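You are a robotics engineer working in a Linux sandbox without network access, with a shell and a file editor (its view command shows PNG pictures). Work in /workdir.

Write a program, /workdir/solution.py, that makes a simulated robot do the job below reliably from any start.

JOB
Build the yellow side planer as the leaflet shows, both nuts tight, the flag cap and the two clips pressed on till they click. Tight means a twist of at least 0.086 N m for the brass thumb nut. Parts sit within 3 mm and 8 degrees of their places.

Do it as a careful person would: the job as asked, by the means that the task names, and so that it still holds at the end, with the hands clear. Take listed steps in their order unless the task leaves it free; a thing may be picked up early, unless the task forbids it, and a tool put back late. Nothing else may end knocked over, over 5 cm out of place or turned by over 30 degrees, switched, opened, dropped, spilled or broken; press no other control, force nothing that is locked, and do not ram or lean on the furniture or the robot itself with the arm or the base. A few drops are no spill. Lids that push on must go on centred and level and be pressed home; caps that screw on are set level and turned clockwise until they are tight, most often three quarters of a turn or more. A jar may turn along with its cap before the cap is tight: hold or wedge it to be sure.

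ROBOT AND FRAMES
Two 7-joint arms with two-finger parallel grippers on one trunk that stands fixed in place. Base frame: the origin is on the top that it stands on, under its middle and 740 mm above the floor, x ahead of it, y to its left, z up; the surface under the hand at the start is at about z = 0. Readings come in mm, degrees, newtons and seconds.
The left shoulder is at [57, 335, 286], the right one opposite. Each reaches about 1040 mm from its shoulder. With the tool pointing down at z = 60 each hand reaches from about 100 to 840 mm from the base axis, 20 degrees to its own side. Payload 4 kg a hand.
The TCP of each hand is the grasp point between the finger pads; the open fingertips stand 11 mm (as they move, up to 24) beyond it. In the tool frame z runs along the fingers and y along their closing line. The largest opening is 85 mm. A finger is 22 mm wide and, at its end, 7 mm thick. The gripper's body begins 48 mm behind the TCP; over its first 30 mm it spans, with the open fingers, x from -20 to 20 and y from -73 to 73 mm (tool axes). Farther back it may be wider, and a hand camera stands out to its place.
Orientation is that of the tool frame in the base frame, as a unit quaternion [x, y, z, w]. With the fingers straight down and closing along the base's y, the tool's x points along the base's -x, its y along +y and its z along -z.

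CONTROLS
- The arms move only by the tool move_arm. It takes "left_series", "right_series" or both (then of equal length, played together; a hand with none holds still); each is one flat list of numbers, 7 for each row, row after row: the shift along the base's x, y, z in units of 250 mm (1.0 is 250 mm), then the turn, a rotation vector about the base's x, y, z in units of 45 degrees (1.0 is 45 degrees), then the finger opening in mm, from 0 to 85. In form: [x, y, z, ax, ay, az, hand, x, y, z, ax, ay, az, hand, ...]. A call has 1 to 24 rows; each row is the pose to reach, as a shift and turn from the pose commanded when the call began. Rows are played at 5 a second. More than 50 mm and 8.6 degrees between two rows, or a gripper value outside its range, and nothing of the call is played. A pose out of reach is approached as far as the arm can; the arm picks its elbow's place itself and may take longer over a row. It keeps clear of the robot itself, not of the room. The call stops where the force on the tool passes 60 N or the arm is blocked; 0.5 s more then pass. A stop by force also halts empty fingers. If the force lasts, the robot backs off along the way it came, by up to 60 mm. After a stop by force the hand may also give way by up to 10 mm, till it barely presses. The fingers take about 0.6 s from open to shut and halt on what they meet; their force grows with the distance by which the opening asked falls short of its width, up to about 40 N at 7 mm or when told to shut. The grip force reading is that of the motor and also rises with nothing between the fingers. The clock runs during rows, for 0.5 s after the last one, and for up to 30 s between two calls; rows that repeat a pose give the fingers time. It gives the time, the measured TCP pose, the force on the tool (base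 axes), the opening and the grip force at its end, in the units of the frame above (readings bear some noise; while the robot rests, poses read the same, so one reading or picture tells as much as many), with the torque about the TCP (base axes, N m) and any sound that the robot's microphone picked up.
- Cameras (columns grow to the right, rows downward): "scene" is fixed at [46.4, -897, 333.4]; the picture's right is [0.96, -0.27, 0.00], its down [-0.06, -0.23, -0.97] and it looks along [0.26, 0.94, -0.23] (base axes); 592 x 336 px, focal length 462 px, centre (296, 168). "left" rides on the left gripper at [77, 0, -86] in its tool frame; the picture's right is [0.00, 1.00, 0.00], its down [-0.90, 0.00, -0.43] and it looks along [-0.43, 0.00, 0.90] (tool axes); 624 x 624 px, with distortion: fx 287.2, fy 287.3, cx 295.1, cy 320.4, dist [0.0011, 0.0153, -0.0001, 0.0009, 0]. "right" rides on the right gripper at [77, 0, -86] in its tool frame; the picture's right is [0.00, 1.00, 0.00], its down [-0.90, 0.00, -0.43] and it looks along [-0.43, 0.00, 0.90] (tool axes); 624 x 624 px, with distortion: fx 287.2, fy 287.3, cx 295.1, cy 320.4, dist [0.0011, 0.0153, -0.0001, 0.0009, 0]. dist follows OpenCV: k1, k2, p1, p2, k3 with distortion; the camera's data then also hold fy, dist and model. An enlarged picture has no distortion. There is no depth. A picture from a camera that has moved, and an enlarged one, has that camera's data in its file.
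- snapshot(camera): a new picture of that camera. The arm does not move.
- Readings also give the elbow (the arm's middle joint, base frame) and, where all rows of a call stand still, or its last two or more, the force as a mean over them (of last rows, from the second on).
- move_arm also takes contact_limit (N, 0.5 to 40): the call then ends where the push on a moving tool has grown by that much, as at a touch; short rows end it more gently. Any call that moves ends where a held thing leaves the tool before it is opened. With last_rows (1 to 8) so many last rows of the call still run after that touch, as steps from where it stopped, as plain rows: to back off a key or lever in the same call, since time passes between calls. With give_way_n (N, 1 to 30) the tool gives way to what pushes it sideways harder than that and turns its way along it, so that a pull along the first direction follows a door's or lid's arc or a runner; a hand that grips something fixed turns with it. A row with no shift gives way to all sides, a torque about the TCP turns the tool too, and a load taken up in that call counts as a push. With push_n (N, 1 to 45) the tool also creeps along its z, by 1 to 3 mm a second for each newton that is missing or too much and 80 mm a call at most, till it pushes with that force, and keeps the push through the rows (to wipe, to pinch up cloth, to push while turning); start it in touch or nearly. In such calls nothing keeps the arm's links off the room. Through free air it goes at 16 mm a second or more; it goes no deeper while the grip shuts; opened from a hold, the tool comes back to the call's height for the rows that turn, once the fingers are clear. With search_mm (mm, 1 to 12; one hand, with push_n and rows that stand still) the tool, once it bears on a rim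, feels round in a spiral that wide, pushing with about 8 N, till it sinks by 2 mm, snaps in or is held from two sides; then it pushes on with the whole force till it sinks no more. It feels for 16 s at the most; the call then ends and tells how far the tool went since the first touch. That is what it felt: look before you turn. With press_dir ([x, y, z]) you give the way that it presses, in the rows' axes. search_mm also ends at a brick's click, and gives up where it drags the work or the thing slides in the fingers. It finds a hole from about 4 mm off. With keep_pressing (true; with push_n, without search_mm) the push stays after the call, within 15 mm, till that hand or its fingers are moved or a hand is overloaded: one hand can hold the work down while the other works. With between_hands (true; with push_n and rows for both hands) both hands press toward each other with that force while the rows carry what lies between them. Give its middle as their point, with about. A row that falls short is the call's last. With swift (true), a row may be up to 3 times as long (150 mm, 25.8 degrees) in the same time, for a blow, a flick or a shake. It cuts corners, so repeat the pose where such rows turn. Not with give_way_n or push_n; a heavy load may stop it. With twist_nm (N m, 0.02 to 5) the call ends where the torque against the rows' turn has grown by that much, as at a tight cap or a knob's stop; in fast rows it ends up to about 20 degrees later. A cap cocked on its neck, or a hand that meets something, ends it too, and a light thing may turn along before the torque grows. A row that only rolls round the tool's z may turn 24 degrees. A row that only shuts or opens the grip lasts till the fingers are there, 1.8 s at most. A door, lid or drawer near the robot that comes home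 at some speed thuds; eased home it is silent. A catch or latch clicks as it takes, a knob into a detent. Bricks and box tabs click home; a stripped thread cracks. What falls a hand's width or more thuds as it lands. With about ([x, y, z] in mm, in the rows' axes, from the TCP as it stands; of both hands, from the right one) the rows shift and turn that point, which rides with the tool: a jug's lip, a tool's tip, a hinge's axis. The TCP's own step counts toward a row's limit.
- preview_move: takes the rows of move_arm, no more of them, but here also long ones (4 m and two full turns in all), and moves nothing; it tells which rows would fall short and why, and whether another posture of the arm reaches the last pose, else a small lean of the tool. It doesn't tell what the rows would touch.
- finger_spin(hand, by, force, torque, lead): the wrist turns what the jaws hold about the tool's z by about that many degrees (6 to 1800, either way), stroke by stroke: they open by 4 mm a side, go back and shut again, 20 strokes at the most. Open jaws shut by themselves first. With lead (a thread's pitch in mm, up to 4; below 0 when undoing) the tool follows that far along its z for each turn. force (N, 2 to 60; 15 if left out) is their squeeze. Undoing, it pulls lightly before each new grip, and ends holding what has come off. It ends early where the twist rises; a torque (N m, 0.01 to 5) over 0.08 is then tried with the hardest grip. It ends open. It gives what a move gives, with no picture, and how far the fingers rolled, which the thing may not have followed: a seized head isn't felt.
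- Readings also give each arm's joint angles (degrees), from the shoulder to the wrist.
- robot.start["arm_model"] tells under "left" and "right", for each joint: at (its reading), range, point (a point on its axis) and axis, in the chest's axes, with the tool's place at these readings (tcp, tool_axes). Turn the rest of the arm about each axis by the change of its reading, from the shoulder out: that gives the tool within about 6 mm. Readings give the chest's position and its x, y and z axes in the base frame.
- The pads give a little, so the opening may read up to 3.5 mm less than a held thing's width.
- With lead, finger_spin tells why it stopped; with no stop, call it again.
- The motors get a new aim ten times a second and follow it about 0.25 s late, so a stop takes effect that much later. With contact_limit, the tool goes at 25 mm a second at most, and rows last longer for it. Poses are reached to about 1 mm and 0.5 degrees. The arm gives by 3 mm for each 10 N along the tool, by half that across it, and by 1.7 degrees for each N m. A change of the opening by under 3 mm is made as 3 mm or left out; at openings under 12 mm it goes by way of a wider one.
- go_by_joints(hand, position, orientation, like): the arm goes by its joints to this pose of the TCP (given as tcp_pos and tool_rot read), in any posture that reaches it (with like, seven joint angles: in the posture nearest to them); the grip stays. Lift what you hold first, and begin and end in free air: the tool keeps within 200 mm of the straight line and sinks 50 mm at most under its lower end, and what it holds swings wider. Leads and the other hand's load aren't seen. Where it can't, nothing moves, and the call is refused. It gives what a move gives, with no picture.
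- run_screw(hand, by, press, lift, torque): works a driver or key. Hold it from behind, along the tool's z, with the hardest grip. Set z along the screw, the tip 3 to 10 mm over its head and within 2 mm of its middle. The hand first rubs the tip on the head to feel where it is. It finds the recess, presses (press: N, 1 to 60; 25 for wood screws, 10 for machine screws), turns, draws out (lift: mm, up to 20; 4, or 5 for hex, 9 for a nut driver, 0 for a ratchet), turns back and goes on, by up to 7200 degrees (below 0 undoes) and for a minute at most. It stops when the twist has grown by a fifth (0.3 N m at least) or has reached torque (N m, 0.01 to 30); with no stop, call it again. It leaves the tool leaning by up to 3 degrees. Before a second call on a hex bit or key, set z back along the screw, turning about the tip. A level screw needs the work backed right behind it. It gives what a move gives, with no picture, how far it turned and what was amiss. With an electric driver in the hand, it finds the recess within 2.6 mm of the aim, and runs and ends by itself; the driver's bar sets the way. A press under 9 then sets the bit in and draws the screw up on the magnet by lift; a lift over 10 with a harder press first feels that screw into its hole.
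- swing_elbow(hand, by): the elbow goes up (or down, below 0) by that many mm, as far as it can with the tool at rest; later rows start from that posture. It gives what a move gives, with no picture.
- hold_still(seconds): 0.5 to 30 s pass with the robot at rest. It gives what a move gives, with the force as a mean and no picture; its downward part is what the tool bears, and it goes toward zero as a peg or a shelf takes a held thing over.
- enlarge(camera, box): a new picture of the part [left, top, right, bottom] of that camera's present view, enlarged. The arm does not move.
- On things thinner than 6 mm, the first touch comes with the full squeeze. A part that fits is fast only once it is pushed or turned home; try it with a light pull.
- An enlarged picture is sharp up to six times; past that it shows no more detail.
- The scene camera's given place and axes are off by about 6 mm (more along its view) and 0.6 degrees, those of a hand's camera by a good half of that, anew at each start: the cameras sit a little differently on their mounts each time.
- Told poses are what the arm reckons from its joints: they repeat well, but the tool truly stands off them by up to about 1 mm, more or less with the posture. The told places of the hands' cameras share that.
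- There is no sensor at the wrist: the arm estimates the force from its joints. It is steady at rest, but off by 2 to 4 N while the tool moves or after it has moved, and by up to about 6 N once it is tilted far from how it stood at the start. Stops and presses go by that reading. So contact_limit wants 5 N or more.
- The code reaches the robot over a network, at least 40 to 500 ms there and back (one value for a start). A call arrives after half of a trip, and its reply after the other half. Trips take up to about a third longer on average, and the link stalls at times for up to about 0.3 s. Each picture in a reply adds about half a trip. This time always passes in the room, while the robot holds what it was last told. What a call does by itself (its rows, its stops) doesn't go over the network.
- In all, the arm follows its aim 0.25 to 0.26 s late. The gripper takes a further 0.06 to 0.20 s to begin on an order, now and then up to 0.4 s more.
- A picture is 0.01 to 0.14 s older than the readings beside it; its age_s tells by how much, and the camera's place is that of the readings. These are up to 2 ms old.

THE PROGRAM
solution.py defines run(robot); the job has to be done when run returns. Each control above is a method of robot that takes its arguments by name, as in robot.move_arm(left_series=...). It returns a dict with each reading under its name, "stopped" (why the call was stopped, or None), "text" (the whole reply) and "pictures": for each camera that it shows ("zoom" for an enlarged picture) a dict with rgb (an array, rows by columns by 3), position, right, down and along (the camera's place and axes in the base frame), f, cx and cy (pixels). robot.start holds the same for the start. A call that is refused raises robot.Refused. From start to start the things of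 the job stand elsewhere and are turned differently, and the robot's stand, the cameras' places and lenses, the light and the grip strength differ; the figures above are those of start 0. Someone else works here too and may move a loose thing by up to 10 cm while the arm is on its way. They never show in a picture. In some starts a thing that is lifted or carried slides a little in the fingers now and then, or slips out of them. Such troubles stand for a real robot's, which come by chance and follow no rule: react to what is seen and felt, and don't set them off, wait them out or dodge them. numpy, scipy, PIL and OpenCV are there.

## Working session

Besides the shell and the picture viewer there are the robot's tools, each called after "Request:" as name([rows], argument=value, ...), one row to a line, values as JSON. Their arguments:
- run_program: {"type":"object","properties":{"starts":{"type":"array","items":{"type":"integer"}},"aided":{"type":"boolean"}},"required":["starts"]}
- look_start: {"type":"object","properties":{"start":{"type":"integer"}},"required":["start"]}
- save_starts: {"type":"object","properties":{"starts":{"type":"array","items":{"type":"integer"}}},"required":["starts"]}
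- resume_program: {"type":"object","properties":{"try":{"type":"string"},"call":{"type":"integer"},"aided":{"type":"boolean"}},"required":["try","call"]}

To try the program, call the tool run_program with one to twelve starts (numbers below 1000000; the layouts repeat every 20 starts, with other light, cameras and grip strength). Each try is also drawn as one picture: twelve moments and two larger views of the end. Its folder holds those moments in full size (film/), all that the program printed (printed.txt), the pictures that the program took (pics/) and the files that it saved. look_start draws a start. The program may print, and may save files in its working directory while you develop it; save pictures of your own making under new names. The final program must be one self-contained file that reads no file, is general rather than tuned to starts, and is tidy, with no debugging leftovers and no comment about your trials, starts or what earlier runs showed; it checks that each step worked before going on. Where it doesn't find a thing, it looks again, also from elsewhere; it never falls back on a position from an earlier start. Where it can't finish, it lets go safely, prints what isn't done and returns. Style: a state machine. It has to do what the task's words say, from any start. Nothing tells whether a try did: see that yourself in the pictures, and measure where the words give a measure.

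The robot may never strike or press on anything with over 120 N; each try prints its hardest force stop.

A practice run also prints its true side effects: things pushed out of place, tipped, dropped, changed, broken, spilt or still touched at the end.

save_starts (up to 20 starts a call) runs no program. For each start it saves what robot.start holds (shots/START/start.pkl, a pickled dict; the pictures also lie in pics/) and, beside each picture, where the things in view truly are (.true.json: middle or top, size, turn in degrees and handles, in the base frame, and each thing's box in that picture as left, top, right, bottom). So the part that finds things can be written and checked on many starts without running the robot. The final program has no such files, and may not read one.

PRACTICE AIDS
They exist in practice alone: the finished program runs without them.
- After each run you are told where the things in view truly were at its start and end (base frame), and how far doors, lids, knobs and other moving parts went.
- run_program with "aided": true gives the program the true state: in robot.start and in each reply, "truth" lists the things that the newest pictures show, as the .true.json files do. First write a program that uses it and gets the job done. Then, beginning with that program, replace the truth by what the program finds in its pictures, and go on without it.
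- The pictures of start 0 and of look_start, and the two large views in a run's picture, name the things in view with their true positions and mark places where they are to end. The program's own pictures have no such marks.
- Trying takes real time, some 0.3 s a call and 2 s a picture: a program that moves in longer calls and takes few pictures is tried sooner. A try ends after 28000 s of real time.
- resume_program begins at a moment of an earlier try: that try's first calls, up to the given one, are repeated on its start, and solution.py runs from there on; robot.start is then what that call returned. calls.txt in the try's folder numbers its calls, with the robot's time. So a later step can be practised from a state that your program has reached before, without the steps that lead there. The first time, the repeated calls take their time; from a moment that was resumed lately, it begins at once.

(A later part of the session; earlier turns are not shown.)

```bash
cd /workdir && cat src/h_see.py src/i_eyes.py
```

```text
# ---------------------------------------------------------------- recognising parts

def covered(view, screens, grown):
    image = np.zeros(view.size[::-1], bool)
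    for shape, T in screens:
        image |= view.mask(shape, T, grown)
    return image


def blanks(view, colour):
    """The view's screens, less those on which a part of that colour would show as it lies on them."""
    grounds = [BOARD] + [kind.shape for kind in (HULL, COVER, TOW_ARM, TAIL_BRACKET) if HUES[kind.colour] != HUES[colour]]
    grounds += [FLAG.shape] if colour == CAP.colour else []
    return [(shape, T) for shape, T in view.screens if shape not in grounds]


def look_alikes(kind):
    return [other for other in PARTS if HUES[other.colour] == HUES[kind.colour]]


@dataclass(eq=False)
class Sighting:
    thing: Thing
    support: float      # by the edges
    fill: float         # the share of its silhouette that has its hue
    seen: float         # the share of its upper half that nothing hides
    worth: float        # against rivals for the same patch

    @property
    def likely(self):
        return self.support > 0.5 and self.seen > 0.4 and self.worth > 1.0

    @property
    def sure(self):
        return self.likely and self.fill > 0.3 and self.seen > 0.6 and self.worth > 1.25

    @property
    def firm(self):
        return self.sure and self.support > 0.6 and self.worth > 1.65


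class Patch:
    """What a view shows in one hue, within reach (mm) of a point."""

    SPILL = 0.25        # what a silhouette loses for a pixel of another hue

    def __init__(self, view, kinds, near, reach):
        self.view, self.kinds, self.near, self.reach = view, kinds, near, reach
        self.size = max(kind.painted.size for kind in kinds)
        self.coarse = view.shrunk(view.pixel_size(near) / min(self.size / 45, min(k.painted.size for k in kinds) / 18))
        self.gain = self.coarse.likeness(kinds[0].colour) - self.SPILL
        self.gain[covered(self.coarse, blanks(view, kinds[0].colour), 0.5)] = 0.0

    def laid(self, kind, T, level):
        """The pose with that turn in which the part lies on the level and shows at the patch's point."""
        T = raised(T, level - kind.shape.lowest(T))
        middle = apply(T, kind.painted.middle)
        return shift(*self.view.at_height(self.view.project(self.near)[0], middle[2]) - middle) @ T

    def align(self, kind, T):
        """How much of the hue the part's silhouette takes in at best, and its pose, shifted level to there."""
        view, middle = self.coarse, apply(T, kind.painted.middle)
        mask = view.mask(kind.painted, T).astype(np.uint8)
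        left, top, width, height = cv2.boundingRect(mask)
        if not width:
            return -np.inf, T
        gains = cv2.matchTemplate(self.gain, np.float32(mask[top:top + height, left:left + width]), cv2.TM_CCORR)
        pixels = np.indices(gains.shape)[::-1].transpose(1, 2, 0) - (left, top) + view.project(middle)[0]
        gains[np.linalg.norm(pixels - view.project(self.near)[0], axis=2) * view.pixel_size(self.near) > self.reach] = -np.inf
        best = np.unravel_index(gains.argmax(), gains.shape)
        return float(gains[best]), shift(*view.at_height(pixels[best], middle[2]) - middle) @ T

    def ways_to_lie(self, kind, rest, relief):
        """The few poses, with their gains, in which the part in that rest fits the patch best."""
        levels = relief.levels(self.near, self.reach + self.size / 2)
        step = min(15, 750 / kind.shape.size)
        yaws = np.arange(0, 360 / kind.symmetry if abs(rest[2, 2]) > 0.5 else 360, step)
        found = []
        for _, T in unlike([self.align(kind, self.laid(kind, turn(EZ, yaw) @ rest, levels[0])) for yaw in yaws]):
            for level in levels:
                way = self.align(kind, self.laid(kind, T, level))
                for by in np.array([1.0, 0.6, 0.3]) * step:
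                    rested = relief.settle(kind, way[1], level)
                    way = max((self.align(kind, nudged(rested, np.r_[0, 0, 0, EZ * by * k])) for k in (0, -1, 1)), key=lambda way: way[0])
                found.append(way)
        return unlike(found)

    def judge(self, kind, T, scale, oddness=0.0):
        """The sighting of a part that is fitted to the view's edges from that pose."""
        play = 1 + kind.shape.size / 25
        sigma = (2 * play, 2 * play) + ((1.5, 4, 4) if kind.askew(T) else (0.4, 0.5, 0.5)) + (8,)
        return self.rate(kind, fit_shape(kind.shape, T, [self.view], sigma, play, kind.plain), scale, oddness)

    def rate(self, kind, fit, scale, oddness):
        mask = self.coarse.mask(kind.painted, fit.pose) & (self.gain != 0)
        gain, area = self.gain[mask].sum(), max(1, mask.sum())
        shade = self.coarse.colours[kind.colour][mask].sum() / max(1.0, gain + self.SPILL * area)
        worth = fit.support + gain / scale + 0.4 * shade - oddness - 0.25 * self.wrong_end(kind, fit.pose)
        paint = apply(fit.pose, kind.painted.skin())
        seen = self.view.sees(paint[paint[:, 2] >= paint[:, 2].mean()]).mean()
        return Sighting(Thing(kind, kind.usual(fit.pose)), fit.support, gain / area + self.SPILL, seen, worth)

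    def wrong_end(self, kind, T):
        """From 0 to 1: how clearly the picture shows a bore in the closed end, or none in the open one."""
        facing = unit(self.view.eye - T[:3, 3]) @ T[:3, 2]
        if not kind.bored or abs(facing) < 0.4:
            return 0.0
        rings = [apply(T, ring(0, 0, kind.shape.top if facing > 0 else 0, radius)) for radius in (1.2, 4.7)]
        middle, around = sample(self.view.tones, self.view.project(rings)[0])[..., 0].mean(axis=1)
        dark = float(np.clip((around - middle - 0.25) / 0.35, 0, 1))
        return dark if facing > 0 else 1 - dark

    def scale(self, kind, T):
        """The gain of a silhouette that is full of the hue."""
        return (1 - self.SPILL) * max(1, self.coarse.mask(kind.painted, T).sum())

    def recognise(self, relief, guesses=()):
        """The best sighting of a part that lies on the relief, or hangs at the pose of one of the guesses."""
        ways = [(gain, kind, T, 0.03 * rank) for kind in self.kinds for rank, rest in enumerate(kind.rests)
                for gain, T in self.ways_to_lie(kind, rest, relief)]
        most, kind, T, _ = max(ways, key=lambda way: way[0])
        scale = self.scale(kind, T)
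        sightings = [self.judge(guess.kind, guess.pose, scale, -0.06) for guess in guesses]
        for gain, kind, T, oddness in ways:
            if gain >= most - 0.3 * scale:
                sighting = self.judge(kind, T, scale, oddness)
                rested = Thing(kind, relief.settle(kind, sighting.thing.pose, kind.shape.lowest(sighting.thing.pose)))
                sighting.worth -= 0.015 * min(20.0, np.linalg.norm(rested.skin - sighting.thing.skin, axis=1).mean())
                sightings.append(sighting)
        return max(sightings, key=lambda sighting: sighting.worth)


class Pair:
    """Patches of one part in views from two places. They tell its depth, so it is found however it leans."""

    def __init__(self, patches, thing):
        self.patches, self.kind, self.near = patches, thing.kind, apply(thing.pose, thing.kind.painted.middle)
        self.scales = [patch.scale(thing.kind, thing.pose) for patch in patches]

    def align(self, T):
        """The gain of the part in that turn, and its pose, shifted to where its best places in both views meet."""
        total, across, pulls = 0.0, np.zeros((3, 3)), np.zeros(3)
        for patch, scale in zip(self.patches, self.scales):
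            gain, aligned = patch.align(self.kind, T)
            point = apply(aligned, self.kind.painted.middle)
            ray = unit(point - patch.view.eye)
            flat = np.eye(3) - 0.999 * np.outer(ray, ray)
            total, across, pulls = total + gain / scale, across + flat, pulls + flat @ point
        return total, shift(*np.linalg.solve(across, pulls) - apply(T, self.kind.painted.middle)) @ T

    def climb(self, T):
        """The pose, near that one, in which the part's silhouettes fit best."""
        for by in np.array([12, 12, 6, 3]) * min(1.0, 70 / self.kind.shape.size):
            middle = shift(*apply(T, self.kind.painted.middle))
            tries = [nudged(middle, np.r_[0, 0, 0, axis]) @ inv(middle) @ T for axis in by * np.r_[np.zeros((1, 3)), np.eye(3), -np.eye(3)]]
            T = max(map(self.align, tries), key=lambda way: way[0])[1]
        return T

    def judge(self, T, sigma, oddness):
        kind = self.kind
        fit = fit_shape(kind.shape, T, [patch.view for patch in self.patches], sigma, 1 + kind.shape.size / 25, kind.plain)
        sightings = [patch.rate(kind, fit, scale, oddness) for patch, scale in zip(self.patches, self.scales)]
        best = max(sightings, key=lambda sighting: sighting.seen)
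        best.worth = np.mean([sighting.worth for sighting in sightings])
        return best

    def recognise(self, guesses):
        """The best sighting, from the guessed poses or, of a small part, from any turn."""
        kind, free = self.kind, (3, 3, 4, 8, 8, 8)
        ups = [point for z in np.linspace(-1, 1, 9) for point in ring(0, 0, np.sin(z * np.pi / 2), np.cos(z * np.pi / 2), int(16.5 - 15 * z * z))]
        turns = [pose(swing(EZ, up)) @ turn(EZ, spin) for up in ups for spin in range(0, 360 // kind.symmetry, 30)]
        ways = [self.align(shift(*self.near) @ T @ shift(*-kind.painted.middle)) for T in turns if kind.shape.size < 90]
        sightings = [self.judge(T, (2, 2, 0.4, 0.5, 0.5, 6), -0.08) for T in guesses if not kind.askew(T)]
        sightings += [self.judge(start, free, -0.04) for T in guesses for start in (T, self.climb(T))]
        sightings += [self.judge(self.climb(T), free, 0.0) for _, T in unlike([(gain, kind.usual(T)) for gain, T in ways], 6)]
        if kind.symmetry == ROUND:      # its silhouette tells little of how it is turned
            middle = shift(*max(sightings, key=lambda sighting: sighting.worth).thing.middle)
            sightings += [self.judge(middle @ T @ shift(*-kind.shape.middle), free, 0.0) for T in turns]
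        return max(sightings, key=lambda sighting: sighting.worth)


def unlike(ways, count=4):
    """The best of some (gain, pose) pairs, leaving out those that are much like a better one."""
    kept = []
    for gain, T in sorted(ways, key=lambda way: -way[0]):
        steps = [step_between(T, other) for _, other in kept]
        if len(kept) < count and all(abs(step[2]) > 4 or np.linalg.norm(step[3:]) > 35 for step in steps):
            kept.append((gain, T))
    return kept


# ---------------------------------------------------------------- getting about, and looking for things

class Crew:
    """Moves empty hands about: one arm works while the other stays out of its way."""

    def __init__(self, planners):
        self.planner, self.lander, self.riser = planners        # ever slacker: the way straight up is the safest that there is

    def rise(self, arm):
        top = self.riser.above(arm, arm.joints, arm.aim)[0]
        if top is not arm.aim:
            with contextlib.suppress(Shortfall):
                arm.move(top, step=40)

    def park(self, arm):
        joints = parked(arm)
        if np.abs(arm.joints - joints).max() > 10:
            self.rise(arm)
            arm.go_by_joints(arm.chain.forward(joints)[0], joints)

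    def travel(self, arm, tool, joints):
        """Takes the hand, by way of a point high above it, to a pose with those joints."""
        for other in self.planner.arms:
            if other is not arm:
                self.park(other)
        top, joints = self.lander.above(arm, joints, tool)
        self.rise(arm)
        if not self.planner.passable(arm, arm.joints, joints):
            self.park(arm)
        arm.go_by_joints(top, joints)

    def hover(self, arm, tool):
        """Takes the open hand to a pose in free air. Tells whether the arm reaches it."""
        joints = next(self.planner.postures(arm, tool, self.planner.world.pillars()), None)
        if joints is not None:
            self.travel(arm, tool, joints)
            if np.linalg.norm(step_between(arm.aim, tool)) > 1 or arm.opening < 85:
                arm.opening = 85.0
                arm.move(tool, tool)
        return joints is not None


LOOKOUTS = [(0, looking_down(285, 150, 394)), (1, looking_down(285, -280, 394)),
            (0, looking_down(400, 330, 394)), (1, looking_down(400, -450, 394)),
            (0, looking_down(370, 0, 250)), (1, looking_down(370, -150, 250)),
            (0, looking_down(330, 60, 350, -90)), (1, looking_down(330, -190, 350, 90)),
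            (0, looking_down(330, 330, 300, 90)), (1, looking_down(330, -420, 300, -90))]
WORK_AREA = Shape([box((30, 680), (-650, 540), (0, 1))])
PART_HEIGHT = 22.0
JIG_PLAY = [(0, 0, 0), (2.5, 0, 0), (-2.5, 0, 0), (0, 3, 0), (0, -3, 0), (0, 0, 1.5), (0, 0, -1.5), (0, 6, 0), (0, -6, 0)]


def blobs(view, likeness, least, most):
    """The outlines, at a part's usual height, of the patches with an area (square mm) in that range; the largest first."""
    found = []
    for contour in cv2.findContours(np.uint8(likeness > 0.5), cv2.RETR_EXTERNAL, cv2.CHAIN_APPROX_NONE)[0]:
        outline = view.at_height(contour[:, 0], PART_HEIGHT)
        area = (cv2.contourArea(contour) + len(contour) / 2) * view.pixel_size(outline.mean(axis=0)) ** 2
        if least < area < most:
            found.append((area, outline))
    return [outline for _, outline in sorted(found, key=lambda blob: -blob[0])]


def is_central(view, point):
    return abs(view.project(point)[0][0] - view.centre[0]) < 0.7 * view.f


def shows(view, free, thing):
    """Whether a wide view shows the thing's hue all over its place."""
    mask = view.mask(thing.kind.painted, thing.pose)
    return is_central(view, thing.middle) and mask.any() and free[mask].all() and view.likeness(thing.kind.colour)[mask].mean() > 0.6


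class Eyes:
    """Finds the hull and the parts with the hands' cameras, and keeps the world up to date."""

    def __init__(self, crew):
        self.crew = crew
        self.arms, self.world = crew.planner.arms, crew.planner.world
        self.doubts = []            # things that a close look did not bear out
        self.worths = {}            # of the sightings by which things are known
        trunk = [(arm.chain.shoulder[:2], 54, 330) for arm in self.arms] + [((0, 0), 85, 200)]
        self.trunk = Shape([lathe([(radius, 0), (radius, top)], *at, 12) for at, radius, top in trunk])

    def look(self, arm, points=None, border=6.0, without=None):
        view = arm.look(points, border)
        view.screens += [(self.trunk, np.eye(4))] + self.world.screens(without)
        return view

    def lookouts(self):
        """Takes the arms in turn to the lookouts; yields the arm that stands at one."""
        for side, tool in LOOKOUTS:
            if self.crew.hover(self.arms[side], tool):
                yield self.arms[side]

    def identify(self, arm, outline, kinds, relief, guesses=()):
        """The best sighting for a blob, from an enlarged picture of it."""
        near = (outline.min(axis=0) + outline.max(axis=0)) / 2
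        reach = np.linalg.norm(outline - near, axis=1).max() / 2 + 6
        size = max(kind.shape.size for kind in kinds)
        view = self.look(arm, outline, 12 + max(0.0, size - 2 * reach) * (0.6 if kinds[0] is not FLAG else 1.1))
        guesses = [guess for guess in guesses if guess.kind in kinds and np.linalg.norm(guess.middle - near) < size + 20]
        return Patch(view, kinds, near, reach).recognise(relief, guesses)

    def find_hull(self):
        for arm in self.lookouts():
            view = arm.look()
            for outline in blobs(view, view.likeness(HULL.colour), 12000, 40000):
                sighting = self.identify(arm, outline, [HULL], Relief())
                if sighting.support > 0.7 and sighting.seen > 0.9:
                    return sighting.thing.pose
        raise Setback("the hull is not to be seen")

    def calibrate(self, arm):
        """Finds where the arm's camera sits, by its own fingers and the level hull. Returns the hull's pose as this arm tells it."""
        hull = self.world.hull.pose
        tool = looking_down(*hull[:2, 3], 150)
        if not self.crew.hover(arm, tool):
            raise Setback(f"the {arm.name} arm does not reach over the hull")
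        hand = hand_shape(round(arm.width, 1))
        seen = arm.look(np.vstack([self.world.hull.skin] + [apply(tool, solid.corners) for solid in hand.solids[:2]]), 10)
        mount = arm.mount
        for reach in (6.0, 1.5, 1.0):
            fingers = fit_shape(hand, np.eye(4), [View(seen.picture, mount)], (8, 8, 8, 0.01, 0.01, 0.5), reach)
            mount = inv(fingers.pose) @ mount
            view = View(seen.picture, seen.tool @ mount, seen.screens)
            fit = fit_shape(HULL.shape, hull, [view], (8, 8, 8, 1, 1, 1), reach)
            hull = fit.pose
            if reach > 1:
                mount = pose(seen.tool[:3, :3].T @ swing(hull[:3, 2], EZ) @ view.camera[:3, :3], mount[:3, 3])
        if min(fingers.support, fit.support) < 0.5:
            raise Setback(f"the {arm.name} camera shows its fingers or the hull too poorly")
        arm.mount = mount
        return levelled(hull)

    def survey(self):
        """Looks for all the parts that are still needed, from one lookout after another until none is missing.

        Faint sightings count only where no lookout gives a better one.
        """
        world = self.world
        remembered = [thing for thing in world.loose if not self.doubted(thing)]
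        world.loose, faint = [], []
        for count, arm in enumerate(self.lookouts()):
            if not count:
                self.check_board(arm)
            view = arm.look()
            view.screens += [(self.trunk, np.eye(4)), (LEAFLET, world.board)]
            free = view.mask(WORK_AREA, np.eye(4)) & ~covered(view, view.screens, 6)
            if count < 2:
                arm.wood = view.wood = np.median(view.tones[free & view.mask(BOARD, world.board)], axis=0)
                self.find_clutter(view, keep=count > 0)
                world.loose += [thing for thing in remembered if self.is_wanted(thing) and shows(view, free, thing)]
            for kinds in dict.fromkeys(tuple(look_alikes(kind)) for kind in PARTS):
                faint += self.sweep(arm, view, free, kinds, thorough=count >= 2)
            if count and not self.unfound():
                break
        for sighting in sorted(faint, key=lambda sighting: 0.4 * self.doubted(sighting.thing) - sighting.worth):
            if self.is_wanted(sighting.thing) and (sighting.sure or sighting.thing.kind is world.todo[0].kind):
                world.loose.append(sighting.thing)

    def check_board(self, arm):
        with contextlib.suppress(Setback):
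            hull = on_board(self.locate(arm))
            if not self.world.in_jig(hull):
                self.world.set_board(hull)

    def doubted(self, thing):
        return sum(other.kind is thing.kind and np.linalg.norm(other.middle - thing.middle) < 10 for other in self.doubts)

    def unfound(self):
        """How many parts of each kind are still needed and not known to lie anywhere."""
        world = self.world
        return collections.Counter(step.kind for step in world.todo) - collections.Counter(thing.kind for thing in world.loose)

    def has_room(self, thing):
        """Whether the thing lies on the table, where no known one does."""
        overlaps = [(other.kind.shape.gap(apply(inv(other.pose), thing.skin)) < 1).mean() for other in self.world.loose]
        return max(overlaps, default=0) < 0.3 and WORK_AREA.gap(thing.middle[None] * (1, 1, 0))[0] < 1

    def is_wanted(self, thing):
        return thing.kind in self.unfound() and self.has_room(thing)

    def find_clutter(self, view, keep):
        """Takes what is large and teal for a heap of cloth."""
        teal = cv2.GaussianBlur(view.colours["teal"], (0, 0), 2) * ~covered(view, view.screens, 0)
        heaps = [view.at_height(view.project(outline)[0], 10) for outline in blobs(view, teal, 4000, 150000)]
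        self.world.clutter = (self.world.clutter if keep else []) + [
            Pillar(np.vstack([heap[::8] + 25 * EZ, (heap[::8] + heap.mean(axis=0)) / 2 + 120 * EZ])) for heap in heaps]

    def sweep(self, arm, view, free, kinds, thorough):
        """Adds to the world what lies in the blobs of one hue that nothing known explains. Returns the faint sightings."""
        world, colour, faint, passed = self.world, kinds[0].colour, [], []
        sizes = [kind.painted.size for kind in kinds]
        guesses = [Thing(step.kind, raised(world.seat(step), by)) for step in world.todo
                   if step.kind is world.todo[0].kind for by in (0, step.kind.engages / 2)]
        see_through = colour != "yellow" and (thorough or colour != "brass")        # shade on yellow looks like brass
        while len(passed) < 6 and any(kind in self.unfound() for kind in kinds):
            known = [(t.kind.shape, t.pose) for t in world.things() if not (see_through and t.kind.colour == "yellow")]
            likeness = view.likeness(colour) * (free & ~covered(view, known, 2.5))
            fresh = [outline for outline in blobs(view, likeness, 0.1 * min(sizes) ** 2, 2.5 * max(sizes) ** 2)
                     if (thorough or is_central(view, outline.mean(axis=0)))
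                     and all(np.linalg.norm(outline.mean(axis=0) - point) > 6 for point in passed)]
            if not fresh:
                break
            sighting = self.identify(arm, fresh[0], kinds, Relief(world), guesses)
            if not self.adopt(sighting):
                passed.append(fresh[0].mean(axis=0))
                faint += [sighting] if sighting.likely else []
        return faint

    def adopt(self, sighting):
        """Takes a firm sighting into the world, if need be in place of a much poorer one of its kind. Tells whether it did."""
        thing, loose = sighting.thing, self.world.loose
        if not sighting.firm or self.doubted(thing) or not self.has_room(thing):
            return False
        if thing.kind not in self.unfound():
            poorer = [other for other in loose if other.kind is thing.kind and self.worths.get(other, np.inf) < sighting.worth - 0.2]
            if not poorer:
                return False
            loose.remove(min(poorer, key=self.worths.get))
        loose.append(thing)
        self.worths[thing] = sighting.worth
        return True

    def confirm(self, arm, thing):
        """The loose thing as a close look shows it, or None. Where one view leaves doubt, a second one is taken."""
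        def patch():
            return Patch(self.look(arm, thing.skin, 18, thing), [thing.kind], apply(thing.pose, thing.kind.painted.middle), reach=10)

        first, stand = patch(), arm.aim
        sighting = first.recognise(Relief(self.world, without=thing), [thing])
        doubt = sighting.support < 0.62 or thing.kind.askew(sighting.thing.pose) or self.doubted(thing)
        if doubt and sighting.fill > 0.3 and self.step_aside(arm, thing):
            pair = Pair([first, patch()], sighting.thing)
            arm.move(stand)
            sighting = pair.recognise([thing.pose, sighting.thing.pose])
        return sighting.thing if sighting.likely else None

    def step_aside(self, arm, thing):
        """Shifts the hand to where it sees the thing from another side. Tells whether there was room for that."""
        def merit(tool):
            view = View(arm.lens, tool @ arm.mount, [(hand_shape(round(arm.width, 1)), tool)] + self.world.screens(thing))
            parallax = angle_between(view.eye - thing.middle, (arm.tool @ arm.mount)[:3, 3] - thing.middle)
            return view.sees(thing.skin).mean() * min(parallax, 22)

        pillars = self.world.pillars()
        for tool in sorted((shift(*offset) @ arm.aim for offset in ring(0, 0, 15, 65, 8)), key=merit, reverse=True)[:5]:
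            poses = line(arm.aim, tool, 25, 5)
            clear = all(hand_room(pillars, raised(T, -10), arm.opening) > 3 for T in poses)
            if clear and self.crew.planner.glide(arm, arm.joints, poses, pillars) is not None:
                arm.follow(poses + [tool])
                return True
        return False

    def in_hand(self, arm, kind, held):
        """The fit of a held part in the tool's frame. It may have slid down the pads, or swung between them."""
        shape = kind.shape.squashed(held[1, :3], arm.width) if kind.soft else kind.shape
        view = self.look(arm, apply(arm.tool @ held, shape.skin()), 9)
        hanging = view.tool @ pose(swing(EZ, view.tool[2, :3] * (-1, 0, -1)))
        view, start = view.within(hanging), inv(hanging) @ view.tool @ held
        fit = fit_shape(shape, start, [view], (0.6, 0.4, 0.6, 0.7, 1.5, 0.7), 1.5)
        if fit.support < 0.8 or np.linalg.norm(step_between(start, fit.pose) / (1, 1, 1, 3, 3, 3)) > 1.2:
            pinch, by = apply(view.tool, (0, 0, fingertip(arm.width) - 5)), min(12.0, 500 / shape.size)
            starts = [shift(*pinch + (0, 0, down)) @ turn(EY, by * k) @ shift(*-pinch) @ start
                      for down in (0, 5) for k in (0, -1, 1, -2, 2, -3, 3)]
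            fits = [fit] + [fit_shape(shape, T, [view], (1.5, 0.5, 5, 1.5, 10, 1.5), 3.5) for T in starts]
            moved = [np.linalg.norm(apply(f.pose, shape.skin()) - apply(start, shape.skin()), axis=1).mean() for f in fits]
            fit = fits[np.argmax([f.support - 0.025 * min(by, 4.0) for f, by in zip(fits, moved)])]
        return Fit(inv(view.tool) @ fit.pose, fit.support, fit.count)

    def base(self, arm, screens=()):
        """The hull's pose as this arm tells it from where it stands. The world follows it."""
        hull = self.locate(arm, screens)
        self.world.set_hull(on_board(hull))
        return hull

    def locate(self, arm, screens=()):
        """Measures the hull's pose, by the cover once that is on. Where it is not in its place, it is looked for around that."""
        world = self.world
        thing = next((thing for thing in world.built.values() if thing.kind is COVER), world.hull)

        def look(points):
            view = arm.look(points)
            view.screens += [(t.kind.shape, t.pose) for t in world.things(thing) if t is not world.hull] + list(screens)
            return view

        def fit_near(T):
            view, fits = look(apply(T, thing.kind.shape.skin())), []
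            view.screens.append((BLOCKS, world.board if T is thing.pose else raised(T, BOARD_TOP - T[2, 3])))
            for x, y, yaw in JIG_PLAY:
                fits.append(fit_shape(IN_JIG[thing.kind], nudged(T, np.r_[x, y, 0, 0, 0, yaw]), [view], (2.5, 2.5, 1.5, 0.3, 0.3, 1), 2.5))
                if fits[0].support > 0.93:
                    break
            return max(fits, key=lambda fit: fit.support + 0.02 * (fit is fits[0]))

        fit = fit_near(thing.pose)
        if fit.support < 0.78:
            patch = Patch(look(None), [thing.kind], thing.middle, reach=120)
            ways = [patch.align(thing.kind, thing.pose @ turn(EZ, yaw)) for yaw in range(-20, 21, 2)]
            guess = patch.judge(thing.kind, max(ways, key=lambda way: way[0])[1], 1.0).thing.pose
            fit = max(fit, fit_near(guess), key=lambda fit: fit.support)
        if fit.support < 0.6 or fit.count < 50:
            raise Setback("the hull is not seen where it was")
        return fit.pose @ inv(thing.pose) @ world.hull.pose

    def near_seat(self, arm, kind, seat, built=None):
        """The part as it is seen on its seat or, unless it was built in before, caught just above it; or None."""
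        view = self.look(arm, apply(seat, kind.shape.skin()), 12, built)
        fit = fit_shape(kind.shape, seat, [view], (1.0, 1.0, 1.5, 2, 2, 2) if built else (0.7, 0.7, 3, 2, 2, 2), 2.5)
        if fit.support < 0.88 and kind.drops and not built:
            tilt, middle = min(25.0, 400 / kind.shape.size), shift(*apply(seat, kind.shape.middle))
            starts = [nudged(middle, np.r_[EZ * kind.engages / 2, axis]) @ inv(middle) @ seat
                      for axis in [np.zeros(3), *ring(0, 0, 0, tilt, 6), *ring(0, 0, 0, 2 * tilt, 10)]]
            rival = max((fit_shape(kind.shape, T, [view], (3, 3, 2, tilt / 2, tilt / 2, 2), 3.0) for T in starts), key=lambda f: f.support)
            fit = rival if rival.support > fit.support + 0.03 else fit
        return Thing(kind, fit.pose) if fit.support > 0.65 else None


def is_home(thing, seat):
    """Whether a part that was seen near its seat is on it."""
    if thing is None:
        return False
    gap = step_between(seat, thing.pose)
    return max(*np.abs(gap[:3]), thing.kind.height(thing.pose, seat)) < 3.5 and np.linalg.norm(gap[3:]) < 9
```

```bash
cd /workdir && cat src/g_plan.py
```

```text
# ---------------------------------------------------------------- planning a pick and its place

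LOOK_HEIGHT = 110.0         # how far the arm has to be free to rise over a grip
TRAVEL_HEIGHT = 215.0       # of an empty hand
LIFT = 25.0                 # how far a part is lifted before it is looked at
HOVER = 15.0                # how far above its first touch a part arrives
STROKE = 30.0               # how far the hand rolls to either side as it turns a nut
WALLS = (730.0, 570.0)      # x and y that the arms stay short of
BONE = 48.0                 # the arms' radius
MAST = np.r_[[(0, 0, 25, 58), (35, 0, 100, 45), (-35, 0, 100, 50)], np.linspace((-5, 0, 120, 32), (-190, 0, 760, 32), 17)]
OWN_COLUMN = np.array([(0, 0, z, 57) for z in range(0, 201, 25)] + [(0, 0, 245, 60), (0, 0, 285, 66)], float)
OTHER_COLUMN = np.r_[OWN_COLUMN[:-2], [(0, 0, 245, 72), (0, 0, 285, 82)]]


@dataclass(eq=False)
class Goal:
    """Where a part is to be set."""
    pose: np.ndarray
    step: Step = None           # None for a stopover
    cost: float = 0.0
    landing: np.ndarray = None  # where it comes to rest

    def __post_init__(self):
        self.landing = self.pose if self.landing is None else self.landing

    @property
    def engages(self):
        return self.step.kind.engages if self.step else 0.0

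    @property
    def stroke(self):
        return STROKE if self.step and self.step.way == "screw" else 0.0

    def suits(self, grip):
        """Whether a part in that grip can be set here, for all that the tool's lean tells."""
        place = self.pose @ grip.tool
        centred = not self.stroke or np.hypot(*grip.tool[:2, 3]) < 2
        return centred and lean(place) <= (self.step.kind.steepest if self.step else 55) and abs(place[2, 1]) < 0.05


@dataclass(eq=False)
class Plan:
    arm: Arm
    thing: Thing
    grip: Grip
    goal: Goal
    opening: float              # of the fingers as they come down
    joints: np.ndarray          # at the grip
    cost: float


def lean(tool):
    return float(np.degrees(np.arccos(np.clip(-tool[2, 2], -1, 1))))


def rights(rest, thing):
    """Whether the thing would be more upright in that rest."""
    return rest[2, 2] > thing.pose[2, 2] + 0.5


def looking_down(x, y, z, yaw=0.0):
    return shift(x, y, z) @ turn(EZ, yaw) @ UPSIDE_DOWN


def parked(arm):
    """Joint angles that keep an arm high and out of the other one's way."""
    return arm.chain.signs * (20 if arm.chain.shoulder[1] > 0 else -50, -8, 0, 75, 0, 100, 0)


class Planner:
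    """Finds grips and ways. With slack it keeps smaller margins: a part never sits in the fingers quite as planned."""

    def __init__(self, world, arms, slack=0):
        self.world = world
        self.arms = arms
        self.slack = slack
        self.balls = {}             # for each arm, the rest of the robot
        for arm, other in (arms, arms[::-1]):
            columns = [column + np.r_[a.chain.shoulder[:2], 0, 0] for a, column in ((arm, OWN_COLUMN), (other, OTHER_COLUMN))]
            bones = other.chain.bones(parked(other))
            hand = apply(other.chain.forward(parked(other))[0], [(0, 0, -110), (0, 0, -30)])
            self.balls[arm] = np.vstack([MAST, *columns, np.c_[bones, np.full(len(bones), BONE)], np.c_[hand, (105, 80)]])

    def leeway(self, arm, joints):
        """By how much the arm and its hand keep farther from the robot and the walls than they have to."""
        bones, balls = arm.chain.bones(joints), self.balls[arm]
        hand = apply(arm.chain.forward(joints)[0], hand_outline(50))
        near = np.r_[balls, np.c_[bones[:5], np.full(5, BONE)]]
        near = near[np.linalg.norm(near[:, :3] - hand.mean(axis=0), axis=1) < near[:, 3] + 180]
        return min((cdist(bones[3:], balls[:, :3]) - balls[:, 3]).min() - BONE - 10,
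                   (cdist(hand, near[:, :3]) - near[:, 3]).min(initial=50) - 8,
                   (WALLS - bones[:, :2]).min() - BONE, (WALLS - hand[:, :2]).min())

    def fits(self, arm, joints, pillars):
        """Whether the arm keeps clear of the robot and the room."""
        bones = arm.chain.bones(joints)[3:]
        needs = np.full(len(bones), BONE + 10 - 6 * self.slack)
        return self.leeway(arm, joints) > -3 * self.slack and spare_room(pillars, bones, needs) >= 0

    def postures(self, arm, tool, pillars):
        """The joints, the easiest first, with which the arm reaches a pose and fits there."""
        for _, rough in arm.chain.postures(tool):
            joints = arm.chain.follow(rough, tool, 4)
            if arm.chain.strain(joints) < np.inf and self.fits(arm, joints, pillars):
                yield joints

    def glide(self, arm, joints, poses, pillars):
        """The joints after rows through the poses, or None if the arm would not get through."""
        for k, goal in enumerate(poses):
            before, joints = joints, arm.chain.follow(joints, goal)
            if np.abs(joints - before).max() > 22 + 4 * self.slack or arm.chain.spare(joints).min() < 3.5 - 2 * self.slack:
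                return None
            if (len(poses) - 1 - k) % 2 == 0 and not self.fits(arm, joints, pillars):
                return None
        return joints

    def above(self, arm, joints, tool):
        """The pose and joints to which the arm can rise straight up, to the height at which it travels."""
        pillars = self.world.pillars()
        for higher in line(tool, raised(tool, TRAVEL_HEIGHT - tool[2, 3]), 20, 5) if tool[2, 3] < TRAVEL_HEIGHT - 5 else ():
            next_joints = self.glide(arm, joints, [higher], pillars)
            if next_joints is None:
                break
            tool, joints = higher, next_joints
        return tool, joints

    def passable(self, arm, joints, end):
        """Whether an arm with an empty hand can go straight from some joint angles to others."""
        pillars = self.world.pillars()
        return all(self.fits(arm, between, pillars) and hand_room(pillars, raised(arm.chain.forward(between)[0], -15), 60) >= 0
                   for between in np.linspace(joints, end, int(np.abs(end - joints).max() / 6) + 3)[1:-1])

    def route(self, arm, joints, start, goal, pillars, load):
        """A low way up from the start, across, and down to the goal: its poses and the last joints, or None."""
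        points = np.vstack([hand_probes(30)[0][::5], load])
        needs = np.full(len(points), 12.0)
        for height in max(start[2, 3], goal[2, 3]) + np.arange(0, 180, 20):
            first, last = (raised(T, height - T[2, 3]) for T in (start, goal))
            if min(spare_room(pillars, apply(T, points), needs) for T in (first, last)) < 0:
                continue
            up = line(start, first, 25, 5)
            lifted = self.glide(arm, joints, up, pillars)
            if lifted is None:
                return None
            ends = sorted(arm.chain.postures(last), key=lambda entry: entry[0] + np.linalg.norm(entry[1] - lifted) / 60)
            ways = [self.sweep(arm.chain, lifted, end, first, last) for _, end in ends[:2]] + [line(first, last, 25, 5)]
            too_low = False
            for across in ways:
                if any(spare_room(pillars, apply(T, points), needs) < 0 for T in across):
                    too_low = True
                    continue
                rest = across + line(last, goal, 25, 5)
                arrived = self.glide(arm, lifted, rest, pillars)
                if arrived is not None:
                    return up + rest, arrived
            if not too_low:
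                return None
        return None

    @staticmethod
    def sweep(chain, joints, end, first, last):
        """Level poses from first to last, near the way that the joints would take the tool."""
        count = int(np.abs(end - joints).max() / 3) + 1
        poses = [chain.forward(joints + (end - joints) * k / count)[0] for k in range(count + 1)]
        slips = step_between(poses[0], first), step_between(poses[-1], last)
        kept = [first]
        for k, T in enumerate(poses[1:], 1):
            T = nudged(T, slips[0] * (1 - k / count) + slips[1] * k / count)
            T[2, 3] = last[2, 3]
            if k == count or np.linalg.norm(step_between(kept[-1], T) / (25, 25, 25, 5, 5, 5)) > 0.55:
                kept += line(kept[-1], T, 30, 6)
        return kept[1:]

    def pick_cost(self, thing, grip):
        """What speaks against taking the thing so, and the opening to come down with."""
        tool = thing.pose @ grip.taking
        others = self.world.pillars(without=thing)
        shut = hand_room(others, tool, grip.width)
        best = (np.inf, 0.0)
        for gap in (6.0, 4.0, 9.0, 2.5, 12.0) if shut >= 0 else ():
            opening = grip.width + 2 * gap
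            spare = min(shut + 2, hand_room(others, tool, opening) + 1, hand_room(thing.pillars, tool, opening) + 1.5)
            if spare >= 2 - self.slack:
                best = min(best, (max(0.0, 4.5 - spare) * 0.3 + abs(gap - 6) * 0.05, opening))
            if best[0] < 0.2:
                break
        return best

    def place_cost(self, thing, grip, goal):
        """What speaks against setting the thing down so, and how far above the goal it has to be let go."""
        others = self.world.pillars(without=thing)
        for early in np.arange(0, (thing.kind.drops if goal.step else 5) + 0.5):
            tool = raised(goal.pose @ grip.tool, early)
            spare = min(hand_room(others, tool @ turn(EZ, roll), grip.width + gap)
                        for gap in (0, 8) for roll in np.arange(-goal.stroke, goal.stroke + 1, 15))
            if spare >= 0:
                return 0.2 * early + 0.1 * max(0.0, 2 - spare), early
        return (2.0, early) if spare >= -0.8 * self.slack else (np.inf, 0.0)

    def carriage(self, arm, joints, start, thing, grip, goal):
        """The poses that carry a held thing from the start to over its goal, or None if it could not be set there."""
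        place, pillars = goal.pose @ grip.tool, self.world.pillars(without=thing)
        hover = raised(place, goal.engages + HOVER)
        way = self.route(arm, joints, start, hover, pillars, apply(inv(grip.tool), thing.kind.shape.skin(6.0)))
        end = way and self.glide(arm, way[1], line(hover, place, 25, 5), pillars)
        return way[0] if end is not None and abs(end[6]) + goal.stroke < 168 + 4 * self.slack else None

    def pushing(self, arm, kind, seat):
        """An upright pose in which the shut fingers touch the top of a seated part, and the joints for it."""
        pillars, yaw = self.world.pillars(), yaw_of(arm.aim @ UPSIDE_DOWN)
        for by in (0, 30, -30, 60, -60, 90, -90, 135, -135, 180):
            tool = looking_down(*apply(seat, (0, 0, kind.shape.top + fingertip(0))), yaw + by)
            for joints in self.postures(arm, tool, pillars) if hand_room(pillars, tool, 0) >= 0 else ():
                if self.glide(arm, joints, line(tool, raised(tool, LOOK_HEIGHT), 25, 5), pillars) is not None:
                    return tool, joints
        raise Setback(f"the {arm.name} arm does not reach over the {kind.name}")

    def seats(self, step):
        return [Goal(self.world.seat(step) @ turn(EZ, 360 * k / step.kind.symmetry), step) for k in range(step.kind.symmetry)]

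    def free_spots(self, thing, count=3):
        """Places on the board with much room around them, for the thing to be set down and taken anew."""
        pillars = [p for p in self.world.pillars(without=thing) if p.high[2] > BOARD_TOP + 2]
        grid = apply(self.world.board, [(x, y, 3) for x in range(-75, 136, 15) for y in range(-315, 316, 15)])
        room = np.min([p.gap(grid) for p in pillars], axis=0)
        size = thing.kind.shape.size / 2
        bases = cdist(grid[:, :2], [arm.chain.shoulder[:2] for arm in self.arms]).min(axis=1)
        worth = np.minimum(room - size, 55) - np.abs(bases - 400) / 6
        spots = []
        for k in np.argsort(-worth):
            if len(spots) < count and room[k] > size + 8 and all(np.linalg.norm(grid[k] - s) > 80 for s in spots):
                spots.append(grid[k])
        return spots

    def stopovers(self, thing, rests):
        """Goals at which the thing lies on a free spot in one of those rests, or tips into one that is more upright than it is."""
        def laid(T):
            T = T @ shift(*-thing.kind.shape.middle)
            return raised(T, BOARD_TOP - thing.kind.shape.lowest(T))

        goals = []
        for (rank, spot), (order, rest) in itertools.product(enumerate(self.free_spots(thing)), enumerate(rests)):
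            tips = thing.kind.tips[:None if rest is UPRIGHT else 2] if rights(rest, thing) else (0,)
            for tip, yaw in itertools.product(tips, range(0, 360, 30)):
                T = shift(*spot) @ turn(EZ, yaw) @ rest
                goals.append(Goal(laid(T @ turn(EY, tip)), cost=0.3 * rank + 0.5 * order + tip / 40, landing=laid(T)))
        return goals

    def raking(self, thing, barred):
        """The plan to rake the thing over level ground to where it has more room, or None."""
        relief, level = Relief(self.world, without=thing), thing.kind.shape.lowest(thing.pose)
        higher = [p for p in self.world.pillars(without=thing) if p.high[2] > level + 2]
        columns = [(0, 0, 0)] + [arm.chain.shoulder * (1, 1, 0) for arm in self.arms]

        def tightness(by):
            at = thing.middle[None] * (1, 1, 0) + by
            return np.linalg.norm(np.minimum(np.r_[[p.gap(at)[0] - 45 for p in higher], cdist(at, columns)[0] - 170], 0))

        def snags(by):
            return np.sum(np.abs(relief.under(thing.skin + by, level) - level) > 2)

        def goals(way):
            return [Goal(shift(*way * far) @ thing.pose, cost=tightness(way * far) / 15) for far in (50, 90)
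                    if tightness(way * far) < tightness(0) - 10 and not snags(way * far)
                    and all(snags(way * by) <= snags(0) for by in range(5, far, 5))]

        plans = [Search(self, thing, goals(way), barred, thing.kind.straddles(thing.pose, way)).run() for way in ring(0, 0, 0, 1, 24)]
        return min(filter(None, plans), key=lambda plan: plan.cost, default=None)

    def goals_for(self, plan, grip):
        """The goals to try for a thing that is held so: the planned one, like ones, then any stopover."""
        thing, planned = plan.thing, plan.goal
        like = self.seats(planned.step) if planned.step else []
        like.sort(key=lambda goal: -goal.pose[:3, 0] @ planned.pose[:3, 0])
        aside = self.stopovers(thing, thing.kind.rests) + [Goal(thing.pose)]
        aside.sort(key=lambda goal: goal.cost + np.linalg.norm(step_between(planned.pose, goal.pose)[3:]) / 30)
        for goal in [planned] + like[1:] + aside:
            if lean(goal.pose @ grip.tool) < 68 and self.place_cost(thing, grip, goal)[0] < np.inf:
                yield goal

    def choose(self, things, step, barred):
        """The plan for one of some like things. One that has fallen on the hull goes first."""
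        hull = self.world.hull.pillars[0]
        fallen = [thing for thing in things if hull.gap(thing.middle[None] * (1, 1, 0))[0] < 0]
        for group in (fallen, things):
            direct = [Search(self, thing, self.seats(step), barred).run() for thing in group] if len(group) > 1 else []
            plan = min(filter(None, direct), key=lambda plan: plan.cost, default=None)
            plan = plan or next(filter(None, (self.plan(thing, step, barred) for thing in group)), None)
            if plan:
                return plan
        return None

    def plan(self, thing, step, barred):
        """How to take the thing to its seat or else to a stopover: one from which it gets there, or one that brings it nearer to that."""
        kind, seats = thing.kind, self.seats(step)

        def righted(thing):
            return self.stopovers(thing, [rest for rest in kind.rests if rights(rest, thing)])

        def leads_to(goals_of, dearest=6.0):
            @functools.cache
            def accepts(goal):
                moved = Thing(kind, goal.landing)
                with self.world.supposing(thing, moved):
                    return Search(self, moved, goals_of(moved), dearest=dearest).run() is not None
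            return accepts

        def stopover(goals, accepts=None):
            plans = (Search(self, thing, goals, barred, kind.grips(thing.pose, cramped), accepts).run() for cramped in (False, True))
            return next(filter(None, plans), None)

        direct = Search(self, thing, seats, barred).run()
        if direct and direct.cost < 5:
            return direct
        onward = self.stopovers(thing, [rest for rest in kind.rests if kind.symmetry != ROUND or rest is UPRIGHT])
        if direct:      # an awkward one gives way to two much easier ones
            easier = leads_to(lambda _: seats, direct.cost - 3)
            return Search(self, thing, onward, barred, None, easier, direct.cost - 1.5).run() or direct
        alike = self.stopovers(thing, [rest for rest in kind.rests if abs(rest[2, 2] - thing.pose[2, 2]) <= 0.5])
        return (stopover(onward, leads_to(lambda _: seats)) or stopover(righted(thing))
                or righted(thing) and stopover(alike, leads_to(righted)) or stopover(alike))


class Search:
    """Finds the cheapest way to take a thing and set it at one of some goals. The dear checks come last.

    `barred` lists arms with tool poses at which a pick has failed.
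    """

    def __init__(self, planner, thing, goals, barred=(), grips=None, accepts=None, dearest=14.0):
        self.planner, self.thing, self.goals, self.barred = planner, thing, goals, barred
        self.grips, self.accepts, self.dearest = grips or thing.kind.grips(thing.pose), accepts, dearest
        self.pillars = planner.world.pillars(without=thing)
        self.queue, self.order = [], itertools.count()
        self.known, self.failures = {}, collections.Counter()

    def push(self, cost, stage, *arguments):
        if cost < self.dearest:
            heapq.heappush(self.queue, (cost, next(self.order), stage, arguments))

    def recall(self, what, tool, find):
        key = what, np.round(tool[:3] * (50, 50, 50, 2)).astype(int).tobytes()
            self.known[key] = find()

    def strain(self, arm, tool):
        return self.recall(arm, tool, lambda: min([entry[0] for entry in arm.chain.postures(tool)], default=np.inf))

    def run(self):
        for grip in self.grips if self.goals else ():
            pick = self.thing.pose @ grip.taking
            if any(goal.suits(grip) for goal in self.goals[::1 if len(self.goals) < 30 else 12]):
                for arm in self.planner.arms:
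                    self.push(grip.cost + (lean(pick) / 35) ** 2 + 4 * abs(pick[2, 1]), self.reach_pick, arm, grip, pick)
        while self.queue and self.failures.total() < 200:
            cost, _, stage, arguments = heapq.heappop(self.queue)
            plan = stage(cost, *arguments)
            if plan:
                return plan
        return None

    def reach_pick(self, cost, arm, grip, pick):
        if not any(arm is other and np.linalg.norm(step_between(pick, T)) < 12 for other, T in self.barred):
            far = max(0.0, np.linalg.norm(pick[:2, 3] - arm.chain.shoulder[:2]) - 480) / 200
            self.push(cost + self.strain(arm, pick) + far, self.clear_pick, arm, grip, pick)

    def clear_pick(self, cost, arm, grip, pick):
        extra, opening = self.recall("pick", pick, lambda: self.planner.pick_cost(self.thing, grip))
        self.push(cost + extra, self.stand_at_pick, arm, grip, pick, opening)

    def stand_at_pick(self, cost, arm, grip, pick, opening):
        up = line(pick, raised(pick, LOOK_HEIGHT), 25, 5)
        ways = ((joints, self.planner.glide(arm, joints, up, self.pillars)) for joints in self.planner.postures(arm, pick, self.pillars))
        for rank, (joints, risen) in enumerate(itertools.islice((way for way in ways if way[1] is not None), 2)):
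            tight = max(0.0, 20 - min(self.planner.leeway(arm, joints), self.planner.leeway(arm, risen))) / 8
            for goal in self.goals:
                if goal.suits(grip):
                    turned = np.linalg.norm(step_between(self.thing.pose, goal.pose)[3:])
                    extra = 0.5 * rank + tight + goal.cost + (lean(goal.pose @ grip.tool) / 50) ** 2 + turned / 400
                    self.push(cost + extra, self.clear_place, Plan(arm, self.thing, grip, goal, opening, joints, cost))

    def clear_place(self, cost, plan):
        place = plan.goal.pose @ plan.grip.tool
        if self.strain(plan.arm, place) < np.inf:
            extra = self.recall("place", place, lambda: self.planner.place_cost(self.thing, plan.grip, plan.goal)[0])
            self.push(cost + self.strain(plan.arm, place) + extra, self.confirm, plan)

    def confirm(self, cost, plan):
        arm, grip, goal = plan.arm, plan.grip, plan.goal
        marks = (arm, grip), (arm, goal, round(yaw_of(goal.pose @ grip.tool @ UPSIDE_DOWN) / 30))
        if max(self.failures[mark] for mark in marks) >= 3 or self.accepts and not self.accepts(goal):
            return None
        pick = self.thing.pose @ grip.taking
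        joints = arm.chain.follow(plan.joints, raised(pick, LIFT), 3)
        if self.planner.carriage(arm, joints, raised(pick, LIFT), self.thing, grip, goal) is None:
            self.failures.update(marks)
            return None
        plan.cost = cost
        return plan
```

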